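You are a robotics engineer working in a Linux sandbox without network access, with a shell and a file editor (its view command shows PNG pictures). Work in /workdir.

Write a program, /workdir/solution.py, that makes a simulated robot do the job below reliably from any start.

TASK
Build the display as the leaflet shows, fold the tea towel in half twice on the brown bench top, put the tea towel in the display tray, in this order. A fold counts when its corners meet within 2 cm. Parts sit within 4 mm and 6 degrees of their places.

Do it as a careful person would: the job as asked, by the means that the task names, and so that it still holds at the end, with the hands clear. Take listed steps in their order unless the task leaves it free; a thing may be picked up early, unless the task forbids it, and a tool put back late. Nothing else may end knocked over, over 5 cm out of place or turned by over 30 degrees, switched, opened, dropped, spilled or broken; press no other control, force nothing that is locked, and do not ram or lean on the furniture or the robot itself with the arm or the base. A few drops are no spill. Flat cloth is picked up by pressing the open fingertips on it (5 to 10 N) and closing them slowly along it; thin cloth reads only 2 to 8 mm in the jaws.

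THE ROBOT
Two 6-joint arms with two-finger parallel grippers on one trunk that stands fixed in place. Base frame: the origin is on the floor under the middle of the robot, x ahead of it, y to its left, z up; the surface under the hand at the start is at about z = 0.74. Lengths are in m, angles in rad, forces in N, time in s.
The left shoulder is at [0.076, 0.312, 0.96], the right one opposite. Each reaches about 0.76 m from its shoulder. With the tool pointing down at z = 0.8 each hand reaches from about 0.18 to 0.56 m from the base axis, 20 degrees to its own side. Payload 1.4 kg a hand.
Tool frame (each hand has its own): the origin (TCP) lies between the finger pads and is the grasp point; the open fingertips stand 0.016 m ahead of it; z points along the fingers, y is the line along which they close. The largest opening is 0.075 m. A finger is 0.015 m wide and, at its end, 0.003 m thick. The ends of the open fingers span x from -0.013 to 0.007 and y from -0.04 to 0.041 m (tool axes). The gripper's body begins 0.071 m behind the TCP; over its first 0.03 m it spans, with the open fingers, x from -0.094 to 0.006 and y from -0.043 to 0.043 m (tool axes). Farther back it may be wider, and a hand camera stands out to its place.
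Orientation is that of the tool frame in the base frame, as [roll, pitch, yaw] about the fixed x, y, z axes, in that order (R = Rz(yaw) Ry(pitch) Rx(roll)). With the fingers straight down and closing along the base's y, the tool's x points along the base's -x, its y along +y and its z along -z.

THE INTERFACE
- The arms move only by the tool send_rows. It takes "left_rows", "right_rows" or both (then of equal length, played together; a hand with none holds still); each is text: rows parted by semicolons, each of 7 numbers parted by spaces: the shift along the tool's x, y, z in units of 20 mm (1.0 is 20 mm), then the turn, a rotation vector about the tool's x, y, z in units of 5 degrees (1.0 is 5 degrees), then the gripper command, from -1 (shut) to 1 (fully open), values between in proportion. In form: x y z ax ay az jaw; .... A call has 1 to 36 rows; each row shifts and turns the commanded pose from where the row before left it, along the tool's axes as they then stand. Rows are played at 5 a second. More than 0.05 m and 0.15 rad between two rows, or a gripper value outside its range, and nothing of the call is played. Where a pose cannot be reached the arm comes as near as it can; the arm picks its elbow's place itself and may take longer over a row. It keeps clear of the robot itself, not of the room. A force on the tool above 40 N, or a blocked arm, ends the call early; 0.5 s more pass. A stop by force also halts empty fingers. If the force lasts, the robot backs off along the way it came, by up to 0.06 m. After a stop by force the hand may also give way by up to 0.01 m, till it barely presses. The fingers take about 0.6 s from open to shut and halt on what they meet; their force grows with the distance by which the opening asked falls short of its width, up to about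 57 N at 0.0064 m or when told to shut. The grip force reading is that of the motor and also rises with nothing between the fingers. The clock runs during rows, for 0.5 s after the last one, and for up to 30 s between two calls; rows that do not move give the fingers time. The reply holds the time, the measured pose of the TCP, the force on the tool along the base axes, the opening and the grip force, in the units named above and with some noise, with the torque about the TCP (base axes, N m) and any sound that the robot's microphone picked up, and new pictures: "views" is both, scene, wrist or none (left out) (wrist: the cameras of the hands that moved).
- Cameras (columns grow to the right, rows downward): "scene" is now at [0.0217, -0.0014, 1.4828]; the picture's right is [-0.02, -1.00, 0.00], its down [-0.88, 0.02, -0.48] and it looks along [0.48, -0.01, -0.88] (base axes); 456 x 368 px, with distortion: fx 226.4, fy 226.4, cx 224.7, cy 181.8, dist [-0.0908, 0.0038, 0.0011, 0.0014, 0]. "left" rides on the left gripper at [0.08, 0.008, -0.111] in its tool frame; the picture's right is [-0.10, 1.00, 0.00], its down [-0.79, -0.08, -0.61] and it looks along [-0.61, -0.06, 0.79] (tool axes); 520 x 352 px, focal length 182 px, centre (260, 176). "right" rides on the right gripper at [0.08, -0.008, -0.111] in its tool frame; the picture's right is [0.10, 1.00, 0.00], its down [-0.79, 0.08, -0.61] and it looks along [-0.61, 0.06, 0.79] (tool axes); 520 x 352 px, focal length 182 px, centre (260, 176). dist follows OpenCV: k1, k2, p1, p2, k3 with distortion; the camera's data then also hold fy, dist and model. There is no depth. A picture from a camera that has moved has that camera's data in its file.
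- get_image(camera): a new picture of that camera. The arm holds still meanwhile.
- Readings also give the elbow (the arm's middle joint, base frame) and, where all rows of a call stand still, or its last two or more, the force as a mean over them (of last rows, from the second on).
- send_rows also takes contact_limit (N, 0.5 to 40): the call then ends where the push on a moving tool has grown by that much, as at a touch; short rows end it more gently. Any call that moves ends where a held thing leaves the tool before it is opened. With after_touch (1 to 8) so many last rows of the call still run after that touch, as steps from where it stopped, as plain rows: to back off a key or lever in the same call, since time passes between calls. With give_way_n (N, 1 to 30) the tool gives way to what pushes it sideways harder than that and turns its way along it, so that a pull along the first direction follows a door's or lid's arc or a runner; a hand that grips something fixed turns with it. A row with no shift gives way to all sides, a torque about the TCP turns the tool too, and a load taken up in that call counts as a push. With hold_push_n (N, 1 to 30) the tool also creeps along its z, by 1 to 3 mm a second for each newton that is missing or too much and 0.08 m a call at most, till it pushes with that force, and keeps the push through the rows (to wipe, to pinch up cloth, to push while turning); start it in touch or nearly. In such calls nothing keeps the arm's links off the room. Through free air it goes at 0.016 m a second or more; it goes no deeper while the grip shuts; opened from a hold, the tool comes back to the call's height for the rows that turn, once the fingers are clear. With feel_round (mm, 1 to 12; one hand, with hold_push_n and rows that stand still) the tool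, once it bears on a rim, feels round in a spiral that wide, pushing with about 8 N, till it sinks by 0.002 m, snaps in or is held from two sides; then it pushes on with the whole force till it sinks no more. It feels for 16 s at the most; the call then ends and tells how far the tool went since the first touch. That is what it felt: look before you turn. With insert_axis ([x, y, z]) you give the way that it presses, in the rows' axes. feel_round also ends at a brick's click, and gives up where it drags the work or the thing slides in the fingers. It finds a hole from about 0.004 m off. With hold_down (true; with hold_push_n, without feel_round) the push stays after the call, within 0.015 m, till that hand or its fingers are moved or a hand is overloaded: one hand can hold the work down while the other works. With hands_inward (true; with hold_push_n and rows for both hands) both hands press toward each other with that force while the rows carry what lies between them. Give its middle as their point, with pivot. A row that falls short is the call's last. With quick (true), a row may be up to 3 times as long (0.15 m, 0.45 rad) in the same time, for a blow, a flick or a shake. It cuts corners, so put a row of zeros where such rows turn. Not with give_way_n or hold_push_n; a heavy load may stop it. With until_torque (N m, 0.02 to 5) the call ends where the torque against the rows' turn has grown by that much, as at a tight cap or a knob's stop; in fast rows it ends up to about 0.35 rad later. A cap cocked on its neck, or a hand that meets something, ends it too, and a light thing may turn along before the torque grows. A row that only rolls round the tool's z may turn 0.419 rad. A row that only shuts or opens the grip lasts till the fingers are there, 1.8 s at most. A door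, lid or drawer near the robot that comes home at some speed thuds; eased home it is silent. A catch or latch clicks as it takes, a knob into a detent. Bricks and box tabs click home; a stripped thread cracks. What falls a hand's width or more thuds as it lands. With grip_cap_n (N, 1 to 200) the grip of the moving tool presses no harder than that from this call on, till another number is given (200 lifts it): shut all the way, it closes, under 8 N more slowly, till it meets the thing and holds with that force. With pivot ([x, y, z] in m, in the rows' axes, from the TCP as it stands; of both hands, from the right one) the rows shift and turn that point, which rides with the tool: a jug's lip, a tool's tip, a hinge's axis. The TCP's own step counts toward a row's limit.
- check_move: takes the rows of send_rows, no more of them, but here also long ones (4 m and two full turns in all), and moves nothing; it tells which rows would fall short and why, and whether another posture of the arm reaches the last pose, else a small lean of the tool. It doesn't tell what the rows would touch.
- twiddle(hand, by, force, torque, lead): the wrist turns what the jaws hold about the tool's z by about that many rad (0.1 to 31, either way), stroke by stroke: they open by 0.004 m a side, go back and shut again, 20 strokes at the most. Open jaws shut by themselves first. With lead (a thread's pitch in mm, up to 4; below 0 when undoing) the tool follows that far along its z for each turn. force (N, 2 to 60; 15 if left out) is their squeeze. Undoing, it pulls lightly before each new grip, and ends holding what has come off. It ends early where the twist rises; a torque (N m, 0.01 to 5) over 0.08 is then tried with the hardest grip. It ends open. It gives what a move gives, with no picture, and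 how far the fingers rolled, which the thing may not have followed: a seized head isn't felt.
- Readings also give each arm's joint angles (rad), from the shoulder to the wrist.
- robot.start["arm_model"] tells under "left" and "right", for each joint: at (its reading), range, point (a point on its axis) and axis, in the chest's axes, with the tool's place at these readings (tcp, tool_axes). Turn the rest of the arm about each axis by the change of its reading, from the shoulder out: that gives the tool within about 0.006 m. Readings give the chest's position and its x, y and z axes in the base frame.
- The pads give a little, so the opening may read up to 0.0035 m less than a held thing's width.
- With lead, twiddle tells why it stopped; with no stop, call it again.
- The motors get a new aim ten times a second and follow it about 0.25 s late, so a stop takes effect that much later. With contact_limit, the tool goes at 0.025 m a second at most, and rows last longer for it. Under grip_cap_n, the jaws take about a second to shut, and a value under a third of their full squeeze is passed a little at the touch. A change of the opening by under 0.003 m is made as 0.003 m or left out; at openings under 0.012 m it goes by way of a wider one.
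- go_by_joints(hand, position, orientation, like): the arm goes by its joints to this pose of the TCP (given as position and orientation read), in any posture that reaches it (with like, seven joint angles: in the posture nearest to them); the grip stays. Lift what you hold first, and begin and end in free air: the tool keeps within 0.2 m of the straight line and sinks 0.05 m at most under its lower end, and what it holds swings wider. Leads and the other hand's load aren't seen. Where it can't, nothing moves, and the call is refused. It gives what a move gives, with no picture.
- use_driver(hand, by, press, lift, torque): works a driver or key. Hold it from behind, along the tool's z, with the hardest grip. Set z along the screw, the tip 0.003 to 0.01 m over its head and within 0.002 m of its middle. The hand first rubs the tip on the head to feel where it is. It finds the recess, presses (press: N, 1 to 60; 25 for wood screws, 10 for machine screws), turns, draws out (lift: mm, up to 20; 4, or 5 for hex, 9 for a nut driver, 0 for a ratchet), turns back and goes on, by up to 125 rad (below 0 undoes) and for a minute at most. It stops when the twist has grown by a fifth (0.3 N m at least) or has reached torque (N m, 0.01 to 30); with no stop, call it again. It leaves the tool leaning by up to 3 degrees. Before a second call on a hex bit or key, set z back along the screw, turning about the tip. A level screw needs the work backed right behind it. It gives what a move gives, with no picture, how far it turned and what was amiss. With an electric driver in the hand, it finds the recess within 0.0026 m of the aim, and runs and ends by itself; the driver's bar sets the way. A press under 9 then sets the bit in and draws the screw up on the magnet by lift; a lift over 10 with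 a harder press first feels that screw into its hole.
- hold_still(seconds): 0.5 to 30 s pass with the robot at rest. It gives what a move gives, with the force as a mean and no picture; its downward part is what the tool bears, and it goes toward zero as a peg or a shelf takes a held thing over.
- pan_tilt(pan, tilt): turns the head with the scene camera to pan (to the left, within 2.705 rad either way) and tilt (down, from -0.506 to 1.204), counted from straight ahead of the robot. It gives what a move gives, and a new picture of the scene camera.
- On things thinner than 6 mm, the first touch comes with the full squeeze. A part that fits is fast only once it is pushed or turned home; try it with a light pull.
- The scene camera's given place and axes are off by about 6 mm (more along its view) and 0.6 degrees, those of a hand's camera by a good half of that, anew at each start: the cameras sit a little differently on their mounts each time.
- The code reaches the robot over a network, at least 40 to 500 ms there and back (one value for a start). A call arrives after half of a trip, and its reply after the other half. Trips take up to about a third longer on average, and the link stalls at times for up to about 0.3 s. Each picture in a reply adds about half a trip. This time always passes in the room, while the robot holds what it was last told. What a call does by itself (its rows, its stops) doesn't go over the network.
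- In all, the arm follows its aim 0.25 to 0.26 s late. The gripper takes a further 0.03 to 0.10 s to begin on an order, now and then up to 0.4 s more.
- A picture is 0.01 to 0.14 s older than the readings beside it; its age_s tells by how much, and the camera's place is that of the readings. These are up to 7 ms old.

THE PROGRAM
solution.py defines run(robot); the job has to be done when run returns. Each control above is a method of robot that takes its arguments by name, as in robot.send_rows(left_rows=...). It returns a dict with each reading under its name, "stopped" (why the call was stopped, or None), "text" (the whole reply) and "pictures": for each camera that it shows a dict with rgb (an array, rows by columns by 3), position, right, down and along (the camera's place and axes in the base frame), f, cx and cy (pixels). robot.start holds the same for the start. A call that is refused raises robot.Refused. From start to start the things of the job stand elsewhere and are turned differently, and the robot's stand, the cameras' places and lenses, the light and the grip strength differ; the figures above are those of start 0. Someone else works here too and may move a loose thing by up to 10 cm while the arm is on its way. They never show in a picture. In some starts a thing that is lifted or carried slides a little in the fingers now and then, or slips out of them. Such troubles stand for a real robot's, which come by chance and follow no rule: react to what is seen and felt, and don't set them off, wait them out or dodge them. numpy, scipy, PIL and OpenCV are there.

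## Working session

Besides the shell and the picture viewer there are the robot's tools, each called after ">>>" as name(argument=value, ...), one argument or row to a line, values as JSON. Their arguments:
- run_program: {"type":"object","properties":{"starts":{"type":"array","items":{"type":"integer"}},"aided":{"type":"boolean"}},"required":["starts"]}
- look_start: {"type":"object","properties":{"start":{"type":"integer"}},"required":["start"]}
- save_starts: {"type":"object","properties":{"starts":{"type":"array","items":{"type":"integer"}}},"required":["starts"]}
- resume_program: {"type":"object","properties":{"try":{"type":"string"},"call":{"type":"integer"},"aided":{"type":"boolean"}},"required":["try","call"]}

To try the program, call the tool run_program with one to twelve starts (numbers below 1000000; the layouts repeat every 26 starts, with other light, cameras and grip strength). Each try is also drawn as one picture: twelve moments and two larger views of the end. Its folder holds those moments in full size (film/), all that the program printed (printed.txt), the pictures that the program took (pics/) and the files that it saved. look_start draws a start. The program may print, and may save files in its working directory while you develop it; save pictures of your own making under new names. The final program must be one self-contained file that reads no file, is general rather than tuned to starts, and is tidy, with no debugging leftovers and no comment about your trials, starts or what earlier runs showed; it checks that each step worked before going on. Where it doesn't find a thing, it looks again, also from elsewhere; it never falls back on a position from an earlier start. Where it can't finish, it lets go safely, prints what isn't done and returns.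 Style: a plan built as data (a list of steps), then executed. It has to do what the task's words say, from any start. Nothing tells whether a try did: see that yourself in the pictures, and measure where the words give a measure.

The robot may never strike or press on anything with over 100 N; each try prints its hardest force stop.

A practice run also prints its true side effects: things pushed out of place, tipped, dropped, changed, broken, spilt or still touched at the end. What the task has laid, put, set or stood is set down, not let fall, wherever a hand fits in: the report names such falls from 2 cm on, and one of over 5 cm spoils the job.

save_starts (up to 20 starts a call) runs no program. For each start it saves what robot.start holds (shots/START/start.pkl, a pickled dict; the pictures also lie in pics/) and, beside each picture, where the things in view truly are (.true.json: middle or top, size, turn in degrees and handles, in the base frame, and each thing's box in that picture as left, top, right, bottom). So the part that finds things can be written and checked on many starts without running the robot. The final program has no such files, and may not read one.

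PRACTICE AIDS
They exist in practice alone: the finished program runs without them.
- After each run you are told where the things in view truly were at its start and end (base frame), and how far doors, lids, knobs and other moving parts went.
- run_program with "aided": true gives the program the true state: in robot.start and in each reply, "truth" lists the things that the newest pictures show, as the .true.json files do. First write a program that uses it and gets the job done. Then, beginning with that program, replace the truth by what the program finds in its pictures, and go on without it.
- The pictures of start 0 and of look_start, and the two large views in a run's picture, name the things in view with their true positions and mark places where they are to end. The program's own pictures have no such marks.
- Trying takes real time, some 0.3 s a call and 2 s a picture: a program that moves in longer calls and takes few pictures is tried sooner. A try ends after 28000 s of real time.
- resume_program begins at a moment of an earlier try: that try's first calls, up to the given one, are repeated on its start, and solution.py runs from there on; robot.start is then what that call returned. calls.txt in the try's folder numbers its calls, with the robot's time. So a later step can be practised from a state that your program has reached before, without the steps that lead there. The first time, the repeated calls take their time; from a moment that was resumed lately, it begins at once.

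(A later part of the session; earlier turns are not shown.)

```bash
cd /workdir && wc -l src/*.py && cat src/z_main.py && cat mk.py && cat exp/harness.py
```

```text
   137 src/a_kin.py
   109 src/c_solid.py
   110 src/d_view.py
   125 src/e_belief.py
    89 src/f_shapes.py
   113 src/g_match.py
   220 src/h_rig.py
   317 src/i_world.py
   146 src/j_moves.py
   111 src/k_survey.py
    57 src/l_grasps.py
   136 src/m_hands.py
   281 src/n_display.py
   381 src/o_towel.py
    35 src/z_main.py
  2367 total


def make_plan(job):
    world = job.world
    tray, sign = world.tray, world.sign
    holes = [Socket(tray, (x, RAIL_Y, RAIL_Z), POST_DEPTH) for x in (HOLE_X, -HOLE_X)]
    return [
        ("calibrate the hand cameras", job.calibrate_cameras),
        ("find the things", job.survey),
        ("calibrate the left arm", job.calibrate_arm, "left"),
        ("calibrate the right arm", job.calibrate_arm, "right"),
        ("set the tray up for building", lambda: job.move_tray(job.building_place())),
        ("fit the label", job.fit, world.label, Socket(tray, (0, RAIL_Y, RAIL_Z), LABEL_DEPTH)),
        ("fit the first post", job.fit, world.posts[0], holes[0]),
        ("fit the second post", job.fit, world.posts[1], holes[1]),
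        ("fit the sign", job.fit, sign, Socket(tray, (0, RAIL_Y, RAIL_Z - POST_DEPTH + 0.11), SIGN_DEPTH)),
        ("fit the hoop", job.fit, world.hoop, Socket(sign, (0, 0, 0.05), HOOP_DEPTH)),
        ("slide the tray aside", lambda: job.move_tray(job.waiting_place())),
        ("turn the towel", lambda: (job.turn_towel(), job.smooth_towel())),
        ("fold the towel once", job.fold, 0.0),
        ("turn the doubled towel", job.turn_towel),
        ("fold the towel again", job.fold, 0.0),
        ("push the folded towel back", job.push_towel_back),
        ("fetch the tray", job.fetch_tray),
        ("lay the towel in the tray", job.stow_towel),
    ]


Job = Folder


def carry_out(job, entry):
    name, action, *arguments = entry
    action(*arguments)
    return True
import sys,glob
src=''.join(open(f).read() for f in sorted(glob.glob('/workdir/src/*.py')))
if sys.argv[1:]==['final']: out=src
else:
    cfg=eval('dict(%s)'%' '.join(sys.argv[1:]))
    out=src+'\nCONFIG=%r\n'%cfg+open('/workdir/exp/harness.py').read()+(open('/workdir/exp/%s.py'%cfg['exp']).read() if 'exp' in cfg else '')
compile(out,'s','exec');open('/workdir/solution.py','w').write(out)


# ---- development harness ----
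import pickle,os,re,glob,traceback
np.set_printoptions(precision=3, suppress=True, linewidth=190)
NAME={'tray':'display tray','post block':'post block','sign':'dark green sign','label':'cream label block','hoop':'little woven hoop','first post':'sign post','second post':'sign post'}
class Spy:
    def __init__(s,robot,n): s.robot,s.n,s.start,s.Refused,s.pending,s.truth,s.t,s.log=robot,n,robot.start,robot.Refused,None,None,0,[]
    def flush(s):
        if s.pending:
            v,n,cam=s.pending;s.pending=None;w=DEV['job'].world
            s.log.append(dict(n=n,cam=cam,rgb=v.rgb.astype(np.uint8),T=v.T,f=v.f,centre=v.centre,dist=v.dist,truth=s.truth,notes=DEV['notes'],towel=w.towel and w.towel.corners,
                things={t.name:t.T for t in w.things if t.known},tools={h:(a.tool,a.width) for h,a in w.arm.items()},extra=DEV.pop('extra',None)))
            DEV['notes']=[]
    def __getattr__(s,name):
        def call(**k):
            s.flush();r=getattr(s.robot,name)(**k);s.n+=1;s.t=r.get('time_s',s.t);s.truth=r.get('truth',s.truth)
            if r.get('stopped') and 'held' not in str(r['stopped']): print(' [%d %s]'%(s.n,'left' if 'held' in str(r['stopped']) else re.sub(r'stopped in |the force on the tool passed its limit at |\(the readings.*','',str(r['stopped']))[:60]),end='')
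            open('texts.txt','a').write('%d %s %s\n'%(s.n,name,' | '.join(l for l in r.get('text','').split('\n') if not re.match(r'(left|right)_(pos|ori|ft|joint|elbow|finger)|chest|head',l))))
            return r
        return call
DEV=dict(notes=[])
def dev_names():
    out={k:v for k,v in globals().items() if isinstance(v,(type,Shape))}
    out['spy']=DEV['spy'];return out
def dev_save():
    names={id(v):k for k,v in dev_names().items()}
    class P(pickle.Pickler):
        def persistent_id(s,o): return names.get(id(o))
    with open('state_%d.pkl'%DEV['spy'].n,'wb') as f: P(f).dump((DEV['job'],DEV['step']))
def dev_load(path):
    names=dev_names()
    class U(pickle.Unpickler):
        def persistent_load(s,k): return names[k]
    return U(open(path,'rb')).load()
def dev_wrap(cls,name,before=None,after=None):
    f=getattr(cls,name)
    def g(*a,**k):
        if before: before(*a)
        r=f(*a,**k)
        if after: after(r,*a)
        return r
    setattr(cls,name,g)
def dev_err(thing):
    c=[t for t in DEV['spy'].truth or [] if t['name']==NAME.get(thing.name) and 'centre' in t]
    if not c: return ''
    t=min(c,key=lambda t:np.linalg.norm(thing.middle-t['centre']))
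    return '%s yaw %.0f tilt %.0f/%s'%(((thing.middle-t['centre'])*1000).round().astype(int),(np.degrees(heading_of(thing.T[:3,0]))-t['yaw']+90)%180-90,np.degrees(np.arccos(min(1,thing.T[2,2]))),t.get('tilt'))
def _pic(v,w,*a): DEV['spy'].pending=(v,DEV['spy'].n,a[0] if isinstance(a[0],str) else 'scene')
dev_wrap(World,'picture',after=_pic);dev_wrap(World,'turn_head',after=_pic)
def _match(r,m,*a): DEV.setdefault('m',[]).append('q%.2f s%.2f n%d'%(m.quality,m.score,m.count))
dev_wrap(Match,'__init__',after=_match)
def _see(r,w,v,t):
    if r is not None: DEV['notes'].append('%s %s %s u%.0f %s'%(t.name,r,'|'.join(DEV.get('m',[])[-2:]),getattr(w.belief,'surprise',0),dev_err(t)))
    DEV['m']=[]
dev_wrap(World,'see',after=_see)
def _trace(r,w,*a): DEV['extra']=[w.towel.corners]+list(w.towel.seen)
dev_wrap(World,'trace_towel',after=_trace)
def _reach(r,e,T):
    if not DEV.setdefault('at',[]) or np.abs(DEV['at'][-1]-r).max()>1e-6: DEV['at'].append(r)
dev_wrap(Entry,'reached',after=_reach)
def _slide(r,*a):
    if CONFIG.get('verbose',1) or not r: print('  ',DEV['spy'].n,r,' '.join('%.0f,%.0f,%.1f'%tuple(o) for o in DEV['at']))
    DEV['at']=[]
dev_wrap(Job,'slide_in',after=_slide)
def _learn(a):
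    d=np.degrees(a.aim-a.q)
    if np.abs(d).max()>3.5 and DEV.get('said',0)<2: print(' [%d %s lead %d]'%(DEV['spy'].n,a.side,np.abs(d).max()),end='');DEV['said']=DEV.get('said',0)+1
dev_wrap(Arm,'learn',before=_learn)
def _act(name):
    def f(job,*a):
        if CONFIG.get('verbose',1): print(' %d %.0fs %s'%(DEV['spy'].n,DEV['spy'].t,name),*[x if isinstance(x,str) else x.name for x in a if isinstance(x,(str,Thing))])
        dev_save()
    return f
for _n in CONFIG.get('acts','pick set_down hand_over insert drag_tray').split(): dev_wrap(Job,_n,before=_act(_n))
def run(robot):
    res=CONFIG.get('resume');spy=DEV['spy']=Spy(robot,0);t0=time.time()
    if res and robot.start['time_s']>0:
        start=re.findall(r'start(\d+)',os.getcwd())[0];c=[]
        for d in [d for r in res.split() for d in glob.glob('/workdir/runs/%s*_start%s'%(r,start))]:
            at={int(l.split()[0]):float(l.split()[1]) for l in open(d+'/calls.txt') if l[0].isdigit()}
            c+=[(abs(at.get(n,1e9)-robot.start['time_s']),n,f) for f in glob.glob(d+'/state_*.pkl') for n in [int(f.split('_')[-1][:-4])]]
        _,spy.n,f=min(c);job,first=dev_load(f);print('from',f[14:],'%.1f'%_)
    else: job,first=Job(World(spy)),0
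    DEV['job']=job;first=CONFIG.get('first',first)
    try:
        if 'experiment' in globals(): DEV['step']=first;return experiment(job)
        plan=make_plan(job)
        for k,step_ in list(enumerate(plan))[first:CONFIG.get('last',99)+1]:
            if k in CONFIG.get('skip',()): continue
            DEV['step']=k;dev_save()
            if CONFIG.get('verbose',1)>1: print('%d %.0fs == %d %s'%(spy.n,spy.t,k,step_[0]))
            if not carry_out(job,step_): break
            DEV['step']=k+1;dev_save()
    except Exception as e: print(spy.n,repr(e),'<',' < '.join('%s:%d'%(f.name,f.lineno) for f in traceback.extract_tb(e.__traceback__)[::-1][:6]))
    finally:
        spy.flush();pickle.dump(spy.log,open('log.pkl','wb'));print('calls',spy.n,'sim %.0fs real %.0fs'%(spy.t,time.time()-t0))
```

```bash
cd /workdir && sed -n 1,420p src/o_towel.py
```

```text
TIPS = np.array([0, 0, 0.017])
PAR = dict(opening=0.052, force=8.0, lean=0.6, sweep=0.125, inset=0.014, off=0.01, drag=5.0, pull=0.002, carry=0.048, loose=0.005, spine=0.02,
           force2=8.0, opening2=0.052, pace=0.006, clear=0.04, swing=0.6, spot=(0.11, 0.11), spot2=(0.11, 0.06), pull2=0.002, tilt=0.45,
           stack=0.001, roll=0.15, force3=10.0, stroke=0.03, light=3.0, release=0.024, head=0.018, pull3=0.007,
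           skew=0.01, skew2=0.038, shift=0.0015, shift2=0.0, hand=1, gain=0.8, lift=0.062, gap=0.03)
TILTS = (0, -0.2, 0.15, -0.4, 0.3, 0.45, 0.58, 0.68, 0.75)


def touch_pose(along, heading, tilt):
    """A tool pose with the fingertips on the y axis of a frame on the bench."""
    return pose([0, along, 0.001 + 0.005 * abs(np.sin(tilt))], tool_axes(heading, tilt)) @ pose(-TIPS)


def footprint(T, size, height=0.01):
    return [(box(*size, 0, height), T)]


def strip_shifts(before, after):
    """How far along x the cloth has moved between two strips, outside either finger."""
    steps, shifts = np.arange(-36, 37), []
    for span in (np.arange(70, 145), np.arange(256, 331)):
        misses = [np.nanvar(after[:, span] - before[:, span - k]) for k in steps]
        shifts.append(steps[np.nanargmin(misses)] * 0.0005)
    return np.array(shifts)


class Lay:
    """Lifting the towel along a line and laying it down behind that. The line's frame has its y along it and its x
    toward the robot; `head` is how much cloth lies on that side of the shut jaws once it is laid, `tail` how much
    on the other. For each end of the line, `insets` tells how far inside the towel the fingertips stand, and
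    `tilts` how they are best tilted."""

    def __init__(self, towel, turn, goal):
        self.turn, self.goal = turn, goal
        self.across, self.width = np.abs(turn[:2, :2] @ towel.size)
        self.crease = towel.T @ pose(R=turn)

    @property
    def ends(self):
        return {end: (self.width / 2 - inset - 0.004, self.tilts[end]) for end, inset in self.insets.items()}

    @property
    def result(self):
        return Outline(self.goal @ pose([self.head - self.depth / 2, 0, 0], rz(-np.pi / 2)), (self.width, self.depth))

    def grip(self, G, width):
        """A hand's pose in the line's frame as its jaws stand at this width, if it is G once they are shut."""
        return G

    def hands(self, touches, width):
        return {side: self.crease @ self.grip(G, width) for side, G in touches.items()}

    def legs(self):
        swing = ry(self.swing)
        stops = [(self.crease, 0.008), (shifted(self.crease, UP * 0.03), 0.014), (self.crease @ pose(UP * self.lift, swing), 0.02),
                 *((self.goal @ pose([x, 0, z], swing), 0.012) for x, z in self.landing),
                 (self.goal @ pose([0, 0, 0.004 + 0.02 * abs(self.lean)], ry(self.lean)), 0)]
        return [line(A, B, stride, 0.08) for (A, stride), (B, _) in zip(stops, stops[1:])]

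    def frames(self):
        return [self.crease] + [S for leg in self.legs() for S in leg[::-3][::-1]]


class Fold(Lay):
    """Lifting the towel along its middle. Once it is doubled, its lower ply is caught by the margin that shows at
    the loose side."""

    def __init__(self, towel, goal, lean, sweep, doubled):
        super().__init__(towel, min((rz(0), rz(np.pi)), key=lambda turn: (towel.T[:3, :3] @ turn)[0, 0]), goal)
        self.loose = PAR["hand"] * doubled
        self.insets = {end: {0: PAR["inset"], 1: PAR["loose"], -1: PAR["spine"]}[end * self.loose] for end in (1, -1)}
        self.tilts = {end: PAR["tilt"] * (end == self.loose) for end in (1, -1)}
        self.opening, self.force, self.pull = [PAR[key + "2" * doubled] for key in ("opening", "force", "pull")]
        self.depth, self.head, self.tail = self.across / 2, 0.0, (self.across - self.opening) / 2
        self.lean, self.swing, self.sweep, self.lift, self.release = lean, PAR["swing"], sweep, self.tail + PAR["clear"], 0.024
        self.heading, self.toes, self.wide = np.pi / 2, np.array([-0.5, 0.5]) * self.opening, OPENING
        self.gain, self.skew, self.shift = 0.0, PAR["skew" + "2" * doubled], PAR["shift" + "2" * doubled]
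        self.landing = [(-self.tail - sweep, self.lift), (-self.tail - sweep, self.tail + 0.018),
                        (0.025 - self.tail, self.tail - 0.015), (-0.03, 0.05)]

    @property
    def ground(self):
        """The part of the bench that the cloth passes over as it is laid."""
        return footprint(self.goal @ pose([-(self.depth + self.sweep - 0.02) / 2, 0, 0]), (self.depth + self.sweep, self.width), 0.15)

    def mark(self, world, view, y):
        """How far along x the towel's middle line, along which a stripe has its edge, lies from the crease at y."""
        seen = world.stripe(view, self.crease @ pose([0, y, 0]))
        stripe = world.stripes[0] * self.turn[0, 0] * STRIPE / 2
        return None if seen is None else (seen - stripe + CHECK / 2) % CHECK - CHECK / 2 - self.skew * y - self.shift


class Stow(Lay):
    """Lifting both ends of the folded towel's last crease just over the tray's far wall, and drawing it in."""

    def __init__(self, towel, tray, lean):
        self.opening, self.force, self.pull, self.loose = PAR["carry"], PAR["force3"], PAR["pull3"], 0
        self.depth, self.head, self.heading, self.toes, self.wide = towel.size[1], PAR["head"], np.pi, np.zeros(1), self.opening
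        x = self.depth / 2 - self.head - 0.004
        super().__init__(towel, rz(np.pi / 2), tray @ pose([x, -0.015, 0.005]))
        self.crease = self.crease @ pose([self.depth / 2 - self.head, 0, 0])
        self.insets, self.tilts = dict.fromkeys((1, -1), self.opening - PAR["off"]), dict.fromkeys((1, -1), 0.0)
        self.lean, self.swing, self.lift, self.release, self.gain = lean, lean * 0.7, PAR["lift"], PAR["release"], PAR["gain"]
        self.landing = [(-0.12 - x, self.lift - 0.005), (-0.08 - x, self.lift - 0.005), (-0.02, 0.022)]

    def grip(self, G, width):
        """The inner finger holds the plies down while the outer one pushes their ends up against it."""
        tips, end = apply(G, TIPS), np.sign(G[1, 3])
        roll = np.arcsin(PAR["stack"] / max(width, PAR["stack"] / np.sin(PAR["roll"])))
        return pose(tips, rx(-end * roll)) @ pose(Y_AXIS * end * width / 2 - tips) @ G

    def mark(self, world, view, y):
        """How far along x the towel's side lies from where it was thought to be at y."""
        edge = world.cloth_edge(view, self.crease @ pose([0, y, 0.002], rz(-np.pi / 2)), 0.03, self.head)
        return None if len(edge) < 5 else np.median(apply(inv(self.crease), edge)[:, 0]) - self.head


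class Folder(Builder):
    """Folds the towel by lifting it along its middle and laying it down to one side."""

    folds = 0

    def view_towel(self):
        for side in SIDE:
            self.park(side)
        view = self.world.picture("scene")
        if not self.world.find_towel(view):
            raise Trouble("the towel is not to be seen")
        if not self.folds:
            self.world.read_stripes(view)

    def touches(self, frames, ends, headings, width, grip=lambda G, width: G):
        """How both hands best follow these frames: their poses there. `ends` gives, for each end of y, how far out
        the fingertips go and the best tilt; `width` is the jaws' at the start and at the end."""
        way, choices, widths = np.sign(frames[0][1, 1] + frames[-1][1, 1]), [], [width] * 3 + [width / 3] * len(frames)
        tall = [s for thing in self.world.things if thing is not self.world.tray for s in thing.solids] + BEAM
        for side, s in SIDE.items():
            arm, rated, (out, best) = self.arm[side], [], ends[-s * way]
            for G, tilt in [(touch_pose(-s * way * out, s * way * heading, tilt), tilt) for heading in headings for tilt in TILTS
                            if not best or abs(tilt - best) < 0.16]:
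                first, last, shut = frames[0] @ grip(G, width), frames[-1] @ grip(G, width / 2), grip(G, 0.0)
                poses = [shifted(first, UP * 0.05), drawn_back(last, 0.05), first] + [S @ shut for S in frames]
                if all(arm.ease(T) > 0.08 * self.care for T in poses):
                    rated.append((min(0.3, *map(arm.ease, poses)) - (0.4 + 2 * best) * abs(tilt - best), G, poses))
            choices.append(rated)

        @cache
        def clear(k, j):
            side, poses = list(SIDE)[k], choices[k][j][2]
            return all(self.fits(side, T, tall, 0.016, 0, width=w)
                       and self.fits(side, T, self.world.tray.solids + BENCH, 0.003, 0, width=width / 3) for T, w in zip(poses, widths))

        for (i, left), (j, right) in sorted(product(*map(enumerate, choices)), key=lambda pair: -pair[0][1][0] - pair[1][1][0]):
            arms = ([arm.solids(arm.solve(T), w) for arm, T in zip(self.arm.values(), pair)] for *pair, w in zip(left[2], right[2], widths))
            if all(clearance(*pair) > 0.012 + 0.008 * self.care for pair in arms) and clear(0, i) and clear(1, j):
                return {"left": left[1], "right": right[1]}
        return None

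    def best_of(self, options, what):
        """The first of the options, in order of cost, for which a way is found."""
        options = sorted(options, key=lambda option: option[0])
        for self.care in (1.0, 0.4):
            for _, plan, *arguments in options:
                found = plan(*arguments)
                if found:
                    return (*arguments, found)
        raise Trouble(f"no way to {what}")

    def others(self, *left_out):
        return [s for thing in self.world.things if thing not in left_out for s in thing.solids]

    def plan_lay(self, lay):
        if lay.head or clearance(lay.ground, self.others()) > 0.02 * self.care:
            return self.touches(lay.frames(), lay.ends, [lay.heading], lay.opening, lay.grip)

    def hover(self, poses, width):
        self.rig.set_jaws({side: width for side in poses})
        for side, T in poses.items():
            self.go(side, shifted(T, UP * 0.05))

    def edge_miss(self, view, lay, G, height=0.002):
        """How far along the crease the fingertips at G have to go to stand rightly inside the towel's edge."""
        end = np.sign(G[1, 3])
        frame, out = lay.crease @ pose([-lay.head, 0, height], rz(np.pi * (end < 0))), end * apply(G, FINGERTIP * (1, 0, 1))[1]
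        x, y, _ = apply(inv(frame), self.world.cloth_edge(view, frame, 0.055, out + lay.insets[end])).T
        if len(x) < 10:
            return 0.0
        return end * (np.polyval(np.polyfit(x, y, 2), (lay.toes + lay.head) * end).min() - lay.insets[end] - out)

    def aim_pinch(self, lay, touches):
        """Moves the crease onto what the hands' cameras show of the towel, and the hands to its ends."""
        views = {side: self.world.picture(side) for side in SIDE}
        ys = [apply(G, TIPS)[1] * 0.85 for G in touches.values()]
        marks = [lay.mark(self.world, views[side], y) for side, y in zip(touches, ys)]
        self.note(marks)
        if None not in marks:
            slope, shift = np.polyfit(ys, marks, 1)
            lay.crease = lay.crease @ pose([shift, 0, 0], rz(-slope))
        for side, G in touches.items():
            touches[side] = shifted(G, Y_AXIS * self.edge_miss(views[side], lay, G))

    def find_margin(self, lay, touches):
        """Presses the fingertips on the towel, and sets those at its loose side anew till they stand on the margin."""
        frame, side = lay.crease, "left" if lay.loose < 0 else "right"
        for _ in range(3):
            self.bear_down({side: [frame @ G] * 3 for side, G in touches.items()}, lay.force)
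            G = inv(frame) @ self.arm[side].tool
            miss = self.edge_miss(self.world.picture(side), lay, G, apply(G, FINGERTIP * (1, 0, 1))[2] - 0.001)
            self.note(miss)
            if abs(miss) < 0.0025:
                return
            self.rig.follow({side: [shifted(frame @ touches[side], UP * z) for z in (0.004, 0.012)]}, free=False)
            touches[side] = shifted(touches[side], Y_AXIS * miss)
            self.come_down({side: frame @ touches[side]})

    def come_down(self, poses):
        above = {side: shifted(T, UP * 0.015) for side, T in poses.items()}
        self.rig.follow({side: line(self.arm[side].tool, T, 0.012) for side, T in above.items()})
        self.rig.settle(above, 0.001, 3)
        self.rig.follow({side: [shifted(T, UP * z) for z in (0.01, 0.006, 0.003)] for side, T in poses.items()}, free=False)

    def bear_down(self, paths, force, ramp=True, **options):
        return self.rig.track({side: [self.arm[side].pressing(T, apply(T, TIPS), -UP * force * min(1, (k + 1) / 3 if ramp else 1))
                                      for k, T in enumerate(poses)] for side, poses in paths.items()}, free=False, **options)

    def lift_off(self, sides=SIDE, **options):
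        self.rig.follow({side: line(self.arm[side].tool, drawn_back(self.arm[side].tool, 0.06), 0.01) for side in sides},
                        free=False, **options)

    def strip(self, side, lay):
        """What a hand's camera shows of the cloth along the line of its fingertips."""
        tips = apply(inv(lay.crease) @ self.arm[side].tool, FINGERTIP * (1, 0, 1))
        T = lay.crease @ pose([*tips[:2], 0.002], rx(np.pi * (tips[1] > 0)))
        return self.world.cloth_strip(self.world.picture(side), T)

    def pinch(self, lay, touches):
        """Presses the open fingertips on the towel and shuts them step by step, keeping the hands on their way."""
        self.bear_down({side: [T] * 4 for side, T in lay.hands(touches, lay.opening).items()}, lay.force)
        ends = np.sign([G[1, 3] for G in touches.values()])

        def drift():
            return ends * [(apply(inv(lay.crease) @ arm.tool, TIPS) - apply(lay.grip(touches[side], arm.width), TIPS))[1]
                           for side, arm in self.arm.items()]

        start, leads = drift(), np.zeros(2)
        strips = {side: self.strip(side, lay) for side in SIDE if not lay.head}
        for width in [*np.arange(lay.opening - PAR["pace"], 0.012, -PAR["pace"]), 0.0, 0.0]:
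            led = {side: shifted(G, Y_AXIS * lead) for (side, G), lead in zip(touches.items(), leads * ends)}
            paths = {side: [T] * 2 for side, T in lay.hands(led, width).items()}
            any(self.bear_down(paths, lay.force, False, jaws=dict.fromkeys(SIDE, [jaw_for(width)])) for _ in range(3))
            if width > 0.033 and strips:
                self.note(tuple(strip_shifts(strip, self.strip(side, lay)) for side, strip in strips.items()))
            leads = np.clip(leads - lay.gain * (drift() - start + 0.001), -0.02, 0.01)
        self.note("shut")
        if min(arm.width for arm in self.arm.values()) < 0.001:
            self.rig.set_jaws({side: lay.opening for side in touches}, 6)
            self.lift_off(touches)
            raise Trouble("the fingers have not caught the towel")

    def lay(self, lay, touches):
        self.hover(lay.hands(touches, lay.opening), lay.opening)
        self.lay_now = lay
        self.aim_pinch(lay, touches)
        self.come_down(lay.hands(touches, lay.opening))
        if lay.loose:
            self.find_margin(lay, touches)
        self.note("down")
        self.pinch(lay, touches)
        grips = {side: shifted(G, Y_AXIS * lay.pull * np.sign(G[1, 3])) for side, G in touches.items()}
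        for k, leg in enumerate(lay.legs()):
            self.rig.follow({side: [S @ lay.grip(G, 0.0) for S in leg] for side, G in grips.items()}, free=False)
            self.note(k)
        widths = np.linspace(0, lay.release, 5)[[1, 2, 3, 4, 4, 4]]
        self.rig.follow({side: [leg[-1] @ lay.grip(G, width) for width in widths] for side, G in grips.items()},
                        jaws=dict.fromkeys(SIDE, [jaw_for(width) for width in widths]), free=False)
        self.note("open")
        self.lift_off(jaws=dict.fromkeys(SIDE, np.linspace(jaw_for(lay.release), jaw_for(lay.wide), 8)))
        self.world.towel, self.folds = lay.result, self.folds + 1
        self.world.stripes = self.world.stripes @ lay.turn[:2, :2] @ rz(-np.pi / 2)[:2, :2]

    def note(self, tag):
        pass

    def fold(self, y):
        """Doubles the towel across the side that points more nearly away from the robot, and lays it about y."""
        self.view_towel()
        towel, near = self.world.towel, max(0.27, self.world.front + 0.03)
        options = [(dx + 2 * abs(dy) + 0.1 * abs(yaw) - lean - 6 * sweep, self.plan_lay,
                    Fold(towel, pose([near + dx, y + dy, BENCH_Z], rz(np.pi + yaw)), lean, sweep, self.folds))
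                   for dx, dy, yaw, lean, sweep in product((0, 0.03, 0.06), (0, -0.04, 0.04, -0.08, 0.08), (0, -0.25, 0.25), (PAR["lean"], 0.3),
                                                           PAR["sweep"] - np.arange(3) * 0.03)]
        self.lay(*self.best_of(options, "fold the towel"))

    def plan_turn(self, goal, spot):
        towel, across = self.world.towel, pose(R=rz(heading_of(spot) - np.pi / 2))
        outlines = [thing.corners for thing in self.world.things if thing.known and not thing.parent]
        path = slide_path(towel.T, goal, Outline(pose(), towel.size).corners, outlines, 0.015 * self.care)
        if all(T[0, 3] - abs(T[0, :2] @ spot) > self.world.front + 0.02 for T in path):
            touches = self.touches([T @ across for T in path[:1] + path[::-4][::-1]], dict.fromkeys((1, -1), (np.hypot(*spot), 0.0)),
                                   np.radians(np.arange(0, 360, 45)), 0.0)
            return touches and (path, {side: across @ G for side, G in touches.items()})

    def turn_towel(self):
        """Slides the towel round under the fingertips, so that both hands can reach the ends of its next crease.
        The end of the flat towel that bulges more goes to the near side, from where it comes to lie underneath;
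        the loose side of the doubled towel goes to the left."""
        self.view_towel()
        towel, front = self.world.towel, self.world.front
        options, (a, b) = [], PAR[("spot", "spot2")[self.folds]]
        way = 180 * (PAR["hand"] < 0 if self.folds else towel.bulge(0) > towel.bulge(2))
        for yaw, x, y in product((-18, 0, 18), max(0.33, front + towel.size[0] / 2 - 0.08) + np.arange(6) * 0.025,
                                 np.arange(-2, 3) * 0.04):
            goal = pose([x, y, BENCH_Z], rz(np.radians(way + yaw)))
            overhang = max(0, front - Outline(goal, towel.size).corners[:, 0].min())
            half = blend(towel.T, goal, 0.5)
            spot = max(((a, b), (-a, b)), key=lambda spot: abs(half[1, :2] @ spot))
            options.append((2 * overhang + gap(towel.T, goal) @ np.array([0.5, 0.05]) + 0.001 * abs(yaw) + 2 * abs(y) + 4 * max(0, x - 0.43),
                            self.plan_turn, goal, spot))
        self.slide_towel(*self.best_of(options, "turn the towel")[-1])

    def slide_towel(self, path, touches):
        self.stroke({side: [T @ G for T in path] for side, G in touches.items()}, PAR["drag"])
        self.world.towel = Outline(path[-1], self.world.towel.size)

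    def stroke(self, paths, force):
        """Draws the fingertips along the cloth."""
        self.hover({side: poses[0] for side, poses in paths.items()}, 0.0)
        self.come_down({side: poses[0] for side, poses in paths.items()})
        self.bear_down({side: poses[:1] * 2 + poses + poses[-1:] for side, poses in paths.items()}, force)
        self.lift_off()

    def smooth_towel(self):
        """Strokes the towel outward across the diagonal along which turning it may have raised a ridge."""
        self.view_towel()
        towel = self.world.towel
        options = [(-a, self.plan_turn, towel.T, (a, 0.09)) for a in (0.12, 0.09, 0.06)]
        touches = self.best_of(options, "smooth the towel")[-1][1]
        self.stroke({side: [towel.T @ shifted(G, unit(apply(G, TIPS) * (1, 1, 0)) * out) for out in np.linspace(0, PAR["stroke"], 7)]
                     for side, G in touches.items()}, PAR["light"])

    def stows(self, T):
        """Ways to draw the towel into the tray at T."""
        return [(-lean, self.plan_lay, Stow(self.world.towel, T, lean)) for lean in (-0.15, -0.33, -0.5)]

    def tray_before(self, towel):
        """The tray's pose with its far wall along the folded towel's crease, and the display at the right."""
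        return towel @ pose(R=rz(np.pi / 2)) @ pose([self.world.towel.size[1] / 2 + PAR["gap"] + 0.1175, 0.015, 0])

    def plan_tray(self, goal):
        """Whether the folded towel could be stowed from this place."""
        world = self.world
        before = world.tray.local, world.towel
        world.tray.local, world.towel = self.tray_before(goal), Outline(goal, world.towel.size)
        standing = [s for thing in (world.leaflet, world.block) for s in thing.solids]
        found = (clearance(world.tray.solids + footprint(goal, world.towel.size), standing) > 0.015 * self.care
                 and any(plan(lay) for _, plan, lay in self.stows(world.tray.T)))
        world.tray.local, world.towel = before
        return found and self.plan_turn(goal, (0.075, 0.01))

    def push_towel_back(self):
        """Slides the folded towel away from the robot, to make room for the tray in front of it."""
        self.view_towel()
        towel = self.world.towel
        front, behind = self.world.front, 0.1175 + PAR["gap"] + towel.size[1] / 2
        options = [(abs(x - max(0.33, front + 0.11)) + abs(y) / 2, self.plan_tray, pose([x + behind, y, BENCH_Z], rz(np.pi / 2)))
                   for x, y in product(np.arange(0.26, 0.38, 0.015), (0, -0.04, 0.04)) if x > front + 0.05]
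        self.slide_towel(*self.best_of(options, "make room for the tray")[-1])

    def fetch_tray(self):
        self.view_towel()
        self.move_tray(self.tray_before(self.world.towel.T))

    def stow_towel(self):
        self.view_towel()
        self.locate(self.world.tray)
        self.lay(*self.best_of(self.stows(self.world.tray.T), "lay the towel in the tray"))

    def waiting_place(self):
        return pose([max(0.36, self.world.front + 0.18), self.world.towel.corners[:, 1].min() - 0.27, BENCH_Z], rz(-np.pi / 2))
```

```bash
cd /workdir && cat src/h_rig.py src/j_moves.py
```

```text
OPENING = 0.075
DEAD_BAND = np.radians([[-0.53, -1.45, -0.9, -0.9, -0.7, -0.7], [0.5, 1.2, 0.6, 0.7, 0.6, 0.65]])
BACKLASH = np.radians([0.16, 0, 0, 0, 0, 0])
STIFFNESS = np.array([80.0, 80, 80, 15, 10, 10])
SLACK = spread(1.5, 0.35)


class Trouble(Exception):
    """A step did not work out."""


def jaw_for(width):
    return float(np.clip(2 * width / OPENING - 1, -1, 1))


def motor_pose(reply, side):
    return pose(reply[side + "_position"], Rotation.from_euler("xyz", reply[side + "_orientation"]).as_matrix())


def joint_readings(reply, side):
    """The six joint angles, taken from the tool's pose where that gives them more finely."""
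    q = np.delete(np.array(reply[side + "_joint angles"], float), 2)
    finer = ik(side, motor_pose(reply, side))
    return finer if finer is not None and np.abs(finer - q).max() < 0.004 else q


class Arm:
    """One arm: what its motors report, the aim that it was last given, and its calibrated frames."""

    def __init__(self, side, belief, start):
        self.side, self.belief = side, belief
        self.joints = Joints(belief, side, joint_readings(start, side))
        self.hand = Frame(belief, self.joints, pose(), SLACK)
        mount = inv(motor_pose(start, side)) @ stated_pose(start["pictures"][side])
        self.camera = Frame(belief, self.hand, mount, spread(3.0, 0.4))
        self.aim, self.aim_known, self.jaw, self.holding = self.q, True, 1.0, 0.0
        self.band, self.way, self.turned = DEAD_BAND.copy(), np.zeros(6), self.q
        self.read(start)

    @property
    def q(self):
        return self.joints.q

    @property
    def tool(self):
        return self.hand.T

    def read(self, reply):
        """Takes new readings; the farther the arm has gone, the less is known of its slack."""
        motors = joint_readings(reply, self.side)
        q = self.turned = np.clip(self.turned, motors - BACKLASH, motors + BACKLASH)
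        gone = np.linalg.norm(q - self.q)
        if gone > 0.003:
            keep = np.exp(-gone / 0.7)
            self.hand.local = blend(pose(), self.hand.local, keep)
            self.belief.forget(self.hand, SLACK * (1.02 - keep ** 2), keep)
        self.joints.q = q
        self.width = reply[self.side + "_gripper_width"]
        self.force = np.array(reply[self.side + "_contact_force"])

    def solve(self, T):
        """The motor readings at which the tool truly stands at T, or None."""
        q = ik(self.side, inv(self.joints.parent.T) @ T @ inv(self.hand.local))
        return None if q is None else q - self.joints.local

    def need(self, T):
        """The motor readings for a pose, or for one a little nearer where the arm is too short."""
        for nearer in np.arange(0, 0.025, 0.002):
            q = self.solve(shifted(T, unit(arm_base(self.side) - T[:3, 3]) * nearer))
            if q is not None:
                return q
        raise Trouble(f"the {self.side} arm cannot reach {T[:3, 3].round(3)}")

    def pressing(self, T, point, force):
        """The joint angles to aim at, so that the tool, held up at T by a touch at a point, presses with this force."""
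        q, local = self.need(T), apply(inv(T), point)
        levers = np.array([apply(self.tool_at(q + turn), local) - apply(self.tool_at(q), local) for turn in np.eye(6) * 1e-5])
        return q + levers @ force / 1e-5 / STIFFNESS

    def ease(self, T):
        """How far (rad) the arm stays from its limits and from full stretch with the tool at T."""
        q = self.solve(T)
        if q is None:
            return -1.0
        return min((q - Q_LOW).min(), (Q_HIGH - q).min(), 0.5 * (q[2] - FORE_BEND - 0.15))

    def comfort(self, T):
        """Rates a pose: higher away from the limits and with a straighter wrist."""
        ease = self.ease(T)
        return ease if ease < 0 else min(ease, 0.35) - 0.05 * np.abs(self.solve(T)[4:] - (np.pi / 2, 0)).sum()

    def tool_at(self, q):
        return self.joints.parent.T @ fk(self.side, q + self.joints.local) @ self.hand.local

    def solids(self, q, width):
        """The hand's and the links' solids at these joint angles; the upper arm comes last."""
        base = self.joints.parent.T
        return (hand_solids(self.side, self.tool_at(q), width)
                + [(s, base @ T) for s, T in link_solids(self.side, q + self.joints.local)])

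    def aims_for(self, qs):
        """Aims that lead each joint by its friction band, so that the arm itself follows qs."""
        aims, here, self.way = [], self.q, np.zeros(6)
        idle = np.radians(0.12)
        lead = np.clip(self.aim - self.q, self.band[0] + idle, self.band[1] - idle)
        for q in qs:
            going = np.abs(q - here) > np.radians(0.07)
            way = np.where(going, np.sign(q - here), self.way)
            self.way, self.turned = way, np.where(way != self.way, here, self.turned)
            here = np.where(going, q, here)
            aim = here + np.where(self.way == 0, lead, np.where(self.way > 0, self.band[1], self.band[0]))
            aims.append(np.clip(aim, Q_LOW + 0.005, Q_HIGH - 0.005))
        return aims

    def learn(self):
        """After a move through free air, the lead of each joint that was to move shows its band's edge."""
        self.aim_known &= np.abs(self.aim - self.q).max() < np.radians(3.5)
        for edge, way in enumerate((-1, 1)):
            change = np.where(self.way == way, self.aim - self.q - self.band[edge], 0)
            self.band[edge] += change
            self.band[1 - edge] += 0.4 * change
        self.band = np.clip(self.band, DEAD_BAND - np.radians(0.9), DEAD_BAND + np.radians(0.9))


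class Rig:
    """Both arms and the calls that move them."""

    def __init__(self, robot, belief):
        self.robot = robot
        self.arm = {side: Arm(side, belief, robot.start) for side in SIDE}
        self.stopped, self.slipped = None, False

    def take(self, reply):
        for arm in self.arm.values():
            arm.read(reply)
        self.stopped, self.slipped = reply["stopped"], "held thing left" in str(reply["stopped"])
        return reply

    def rows_for(self, aims, jaws):
        """Joint aims and jaw commands, cut into steps that the robot accepts."""
        count = max(len(a) for a in aims.values())
        tracks, rows = {}, {side: [] for side in aims}
        for side, a in aims.items():
            arm = self.arm[side]
            j = list(jaws.get(side, [arm.jaw]))
            tracks[side] = [np.r_[arm.aim, arm.jaw]] + [np.r_[a[min(k, len(a) - 1)], j[min(k, len(j) - 1)]]
                                                        for k in range(count)]
        for k in range(count):
            gaps = [gap(fk(side, t[k]), fk(side, t[k + 1])) for side, t in tracks.items()]
            parts = 1 + int(max(max(d / 0.042, a / 0.13) for d, a in gaps))
            for side, t in tracks.items():
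                rows[side] += list(np.linspace(t[k], t[k + 1], parts + 1)[1:])
        return rows

    def play(self, aims, jaws=None):
        """Sends joint aims, one list per arm. Returns whether all of them were played."""
        rows = self.rows_for(aims, jaws or {})
        for first in range(0, len(rows[next(iter(rows))]), 36):
            text = {}
            for side in rows:
                poses = [fk(side, self.arm[side].aim)] + [fk(side, row) for row in rows[side][first:first + 36]]
                lines = []
                for A, B, row in zip(poses, poses[1:], rows[side][first:]):
                    D = inv(A) @ B
                    numbers = [*(D[:3, 3] / 0.02), *(rotvec(D[:3, :3]) / np.radians(5)), np.clip(row[6], -1, 1)]
                    lines.append(" ".join(f"{v:.5f}" for v in numbers))
                text[side + "_rows"] = "; ".join(lines)
            reply = self.take(self.robot.send_rows(**text))
            for side in rows:
                arm, last = self.arm[side], rows[side][first:first + 36][-1]
                arm.aim, arm.jaw = last[:6], last[6]
                if self.stopped or f"{side} hand out of reach" in reply["text"]:
                    arm.aim, arm.aim_known = arm.q, arm.aim_known and self.slipped
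            if self.stopped:
                return False
        return True

    def resync(self, side):
        """Gives the arm its own place as its aim, after a call that left the aim unknown."""
        arm = self.arm[side]
        q, M = arm.q, fk(side, arm.q)
        angles = Rotation.from_matrix(M[:3, :3]).as_euler("xyz")
        self.take(self.robot.go_by_joints(hand=side, position=M[:3, 3].tolist(), orientation=angles.tolist(),
                                          like=np.insert(q, 2, 0.0).tolist()))
        arm.aim, arm.aim_known, arm.band = q, True, DEAD_BAND.copy()

    def track(self, paths, jaws=None, free=True):
        """Moves the arms through lists of joint angles; `free` says that they touch nothing."""
        aims = {side: self.arm[side].aims_for(qs) for side, qs in paths.items()}
        done = self.play({side: a + a[-1:] for side, a in aims.items()}, jaws)
        if done and free:
            for side in paths:
                self.arm[side].learn()
        return done

    def follow(self, paths, **options):
        """Moves the tools through lists of poses."""
        return self.track({side: [self.arm[side].need(T) for T in poses] for side, poses in paths.items()}, **options)

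    def move(self, side, T, stride=0.02, turn=0.1, **options):
        return self.follow({side: line(self.arm[side].tool, T, stride, turn)}, **options)

    def settle(self, goals, within=0.001, tries=4):
        """Corrects small misses of the tools in free air."""
        for _ in range(tries):
            off = {side: [T] for side, T in goals.items() if np.dot(gap(self.arm[side].tool, T), (1, 0.06)) > within}
            if not off:
                return
            self.follow(off)

    def work_jaws(self, widths, rest=3):
        """Takes the jaws through lists of widths while the arms hold still."""
        return self.play({side: [self.arm[side].aim] * (len(steps) + rest) for side, steps in widths.items()},
                         {side: [jaw_for(width) for width in steps] for side, steps in widths.items()})

    def set_jaws(self, widths, rows=1, rest=3):
        return self.work_jaws({side: np.linspace((self.arm[side].jaw + 1) * OPENING / 2, width, rows + 1)[1:]
                               for side, width in widths.items()}, rest)


OTHER = {"left": "right", "right": "left"}
SIGHT = np.array([-np.sin(0.26), 0, np.cos(0.26)])
EYE = np.array([0.08, 0, -0.111])


def viewpoint(target, distance, heading, tilt, aside=0.0):
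    """The tool pose at which the hand's camera sees a target just past the fingers, or to one side of them."""
    R = tool_axes(heading, tilt)
    return pose(target - R @ SIGHT * distance, rz(aside) @ R) @ pose(-EYE)


def drawn_back(T, distance):
    return T @ pose([0, 0, -distance])


def grow_trees(start, goal, passable):
    """Joint angles that lead from start to goal, found by growing a tree from each end; or None."""
    rng, trees = np.random.default_rng(0), [[[start]], [[goal]]]
    low = np.maximum(np.minimum(start, goal) - 0.8, Q_LOW + (0.05, 0.05, 0.45, 0.05, 0.05, 0.05))
    high = np.minimum(np.maximum(start, goal) + 0.8, Q_HIGH - 0.05)

    def nearest(tree, q):
        return min(tree, key=lambda branch: np.linalg.norm((branch[-1] - q) * (3, 3, 2, 1, 1, 0.7)))

    for k in range(500):
        aim = rng.uniform(low, high)
        branch = nearest(trees[k % 2], aim)
        q = branch[-1] + (aim - branch[-1]) * rng.uniform(0.05, 0.5)
        if passable(branch[-1], q):
            trees[k % 2].append(branch + [q])
            other = nearest(trees[1 - k % 2], q)
            if passable(q, other[-1]):
                way, stops = (branch + [q] + other[::-1])[::1 - 2 * (k % 2)], [start]
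                while len(way) > 1:
                    way = way[next((j for j in range(len(way) - 1, 1, -1) if passable(way[0], way[j])), 1):]
                    stops.append(way[0])
                return stops
    return None


class Mover:
    """Moves the arms through the room without touching what is known to be there."""

    def __init__(self, world):
        self.world, self.rig, self.arm = world, world.rig, world.arm
        self.care = 1.0

    def held(self, side):
        return [thing for thing in self.world.things if thing.parent is self.arm[side].hand]

    def obstacles(self, side, ignore=(), other_arm=True):
        other, held = self.arm[OTHER[side]], self.held(side)
        things = [s for thing in self.world.things if thing not in ignore and thing not in held for s in thing.solids]
        return things + BENCH + BEAM + (other.solids(other.q, other.width) if other_arm else [])

    def room(self, side, q, obstacles, width=None, enough=0.03, load=True):
        """The least distance of the arm, and what it holds, from the obstacles at these joint angles."""
        arm = self.arm[side]
        solids = arm.solids(q, arm.width if width is None else width)
        held = [s for thing in self.held(side) if load for s in placed(thing.shape.solids, arm.tool_at(q) @ thing.local)]
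        return min(clearance(solids[:-1] + held, obstacles, enough), clearance(solids[:-3] + held, solids[-1:], enough))

    def fits(self, side, T, obstacles, margin, ease=0.1, **options):
        """Whether a pose keeps its margins to obstacles and limits; both shrink with `care` when a plan is hard to find."""
        arm, margin = self.arm[side], max(margin * self.care, 0.0005)
        return arm.ease(T) > ease * self.care and self.room(side, arm.solve(T), obstacles, enough=margin, **options) >= margin

    def within_reach(self, side, T):
        """The pose, drawn in toward the shoulder as far as needed."""
        inward = unit((arm_base(side) - T[:3, 3]) * (1, 1, 0))
        for _ in range(20):
            if self.arm[side].ease(T) > 0.1:
                break
            T = shifted(T, inward * 0.015)
        return T

    def route(self, side, T):
        """A clear way to a pose, as joint angles, or None."""
        arm, obstacles = self.arm[side], self.obstacles(side)
        ends, poses = [arm.q, arm.need(T)], [arm.tool, T]
        rooms = [self.room(side, q, obstacles) for q in ends]

        def steps(a, b):
            count = 1 + int(max(gap(arm.tool_at(a), arm.tool_at(b))[0] / 0.025, np.abs(b - a).max() / 0.1))
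            return list(np.linspace(a, b, count + 1)[1:])

        def clear(q):
            away = [np.dot(gap(arm.tool_at(q), P), (1, 0.05)) for P in poses]
            need = min(margin, *(room - 0.003 + 12 * margin * d for room, d in zip(rooms, away)))
            return self.room(side, q, obstacles, enough=max(need, 0.001)) >= need

        def passable(a, b):
            path = steps(a, b)
            return all(clear(q) for q in path[3::4] + path[1::4] + path[::2])

        for margin in (0.025, 0.012):
            stops = None
            for lifts in ((), (0.04, 0.04), (0.1, 0.03), (0.03, 0.1), (0.1, 0.1), (0.17, 0.17)):
                detour = [self.within_reach(side, shifted(P, UP * lift)) for P, lift in zip(poses, lifts)]
                if all(arm.ease(P) > 0.02 for P in detour):
                    way = [ends[0], *map(arm.solve, detour), ends[1]]
                    if all(map(passable, way, way[1:])):
                        stops = way
                        break
            stops = stops or grow_trees(*ends, passable)
            if stops:
                return [q for a, b in zip(stops, stops[1:]) for q in steps(a, b)]
        return None

    def go(self, side, T):
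        """Goes to a pose through free air."""
        arm = self.arm[side]
        for _ in range(2):
            if not arm.aim_known:
                self.rig.resync(side)
            path = self.route(side, T)
            if path is None:
                raise Trouble(f"no clear way for the {side} arm")
            before = path[-2] if len(path) > 1 else arm.q
            path[-1:] = [before + (path[-1] - before) * share for share in (0.6, 0.9, 1.0)]
            if not self.rig.track({side: path}):
                raise Trouble(f"the {side} arm was stopped: {self.rig.stopped}")
            if arm.aim_known:
                return
        raise Trouble(f"the {side} arm does not follow its aim")

    def park(self, side):
        """Takes a hand out to its own side, clear of the head's view."""
        self.go(side, pose([0.36, -0.56 * SIDE[side], 1.1], tool_axes(-0.35 * SIDE[side], 1.3)))

    def make_way(self, side, place):
        """Parks a hand that is near a place where the other one is to work."""
        if np.linalg.norm((self.arm[side].tool[:3, 3] - place)[:2]) < 0.35:
            self.park(side)

    def viewpoints(self, side, target, wishes, more_obstacles=()):
        """Clear poses near the wished (distance, heading from the shoulder's, tilt) that look at a target."""
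        outward, obstacles = heading_of(target - arm_base(side)), self.obstacles(side) + list(more_obstacles)
        for distance, heading, tilt in wishes:
            for more in (0, 0.04, 0.08, 0.14):
                T = self.within_reach(side, viewpoint(target, distance + more, outward + heading, tilt + more))
                if self.fits(side, T, obstacles, 0.03):
                    yield T
                    break
```

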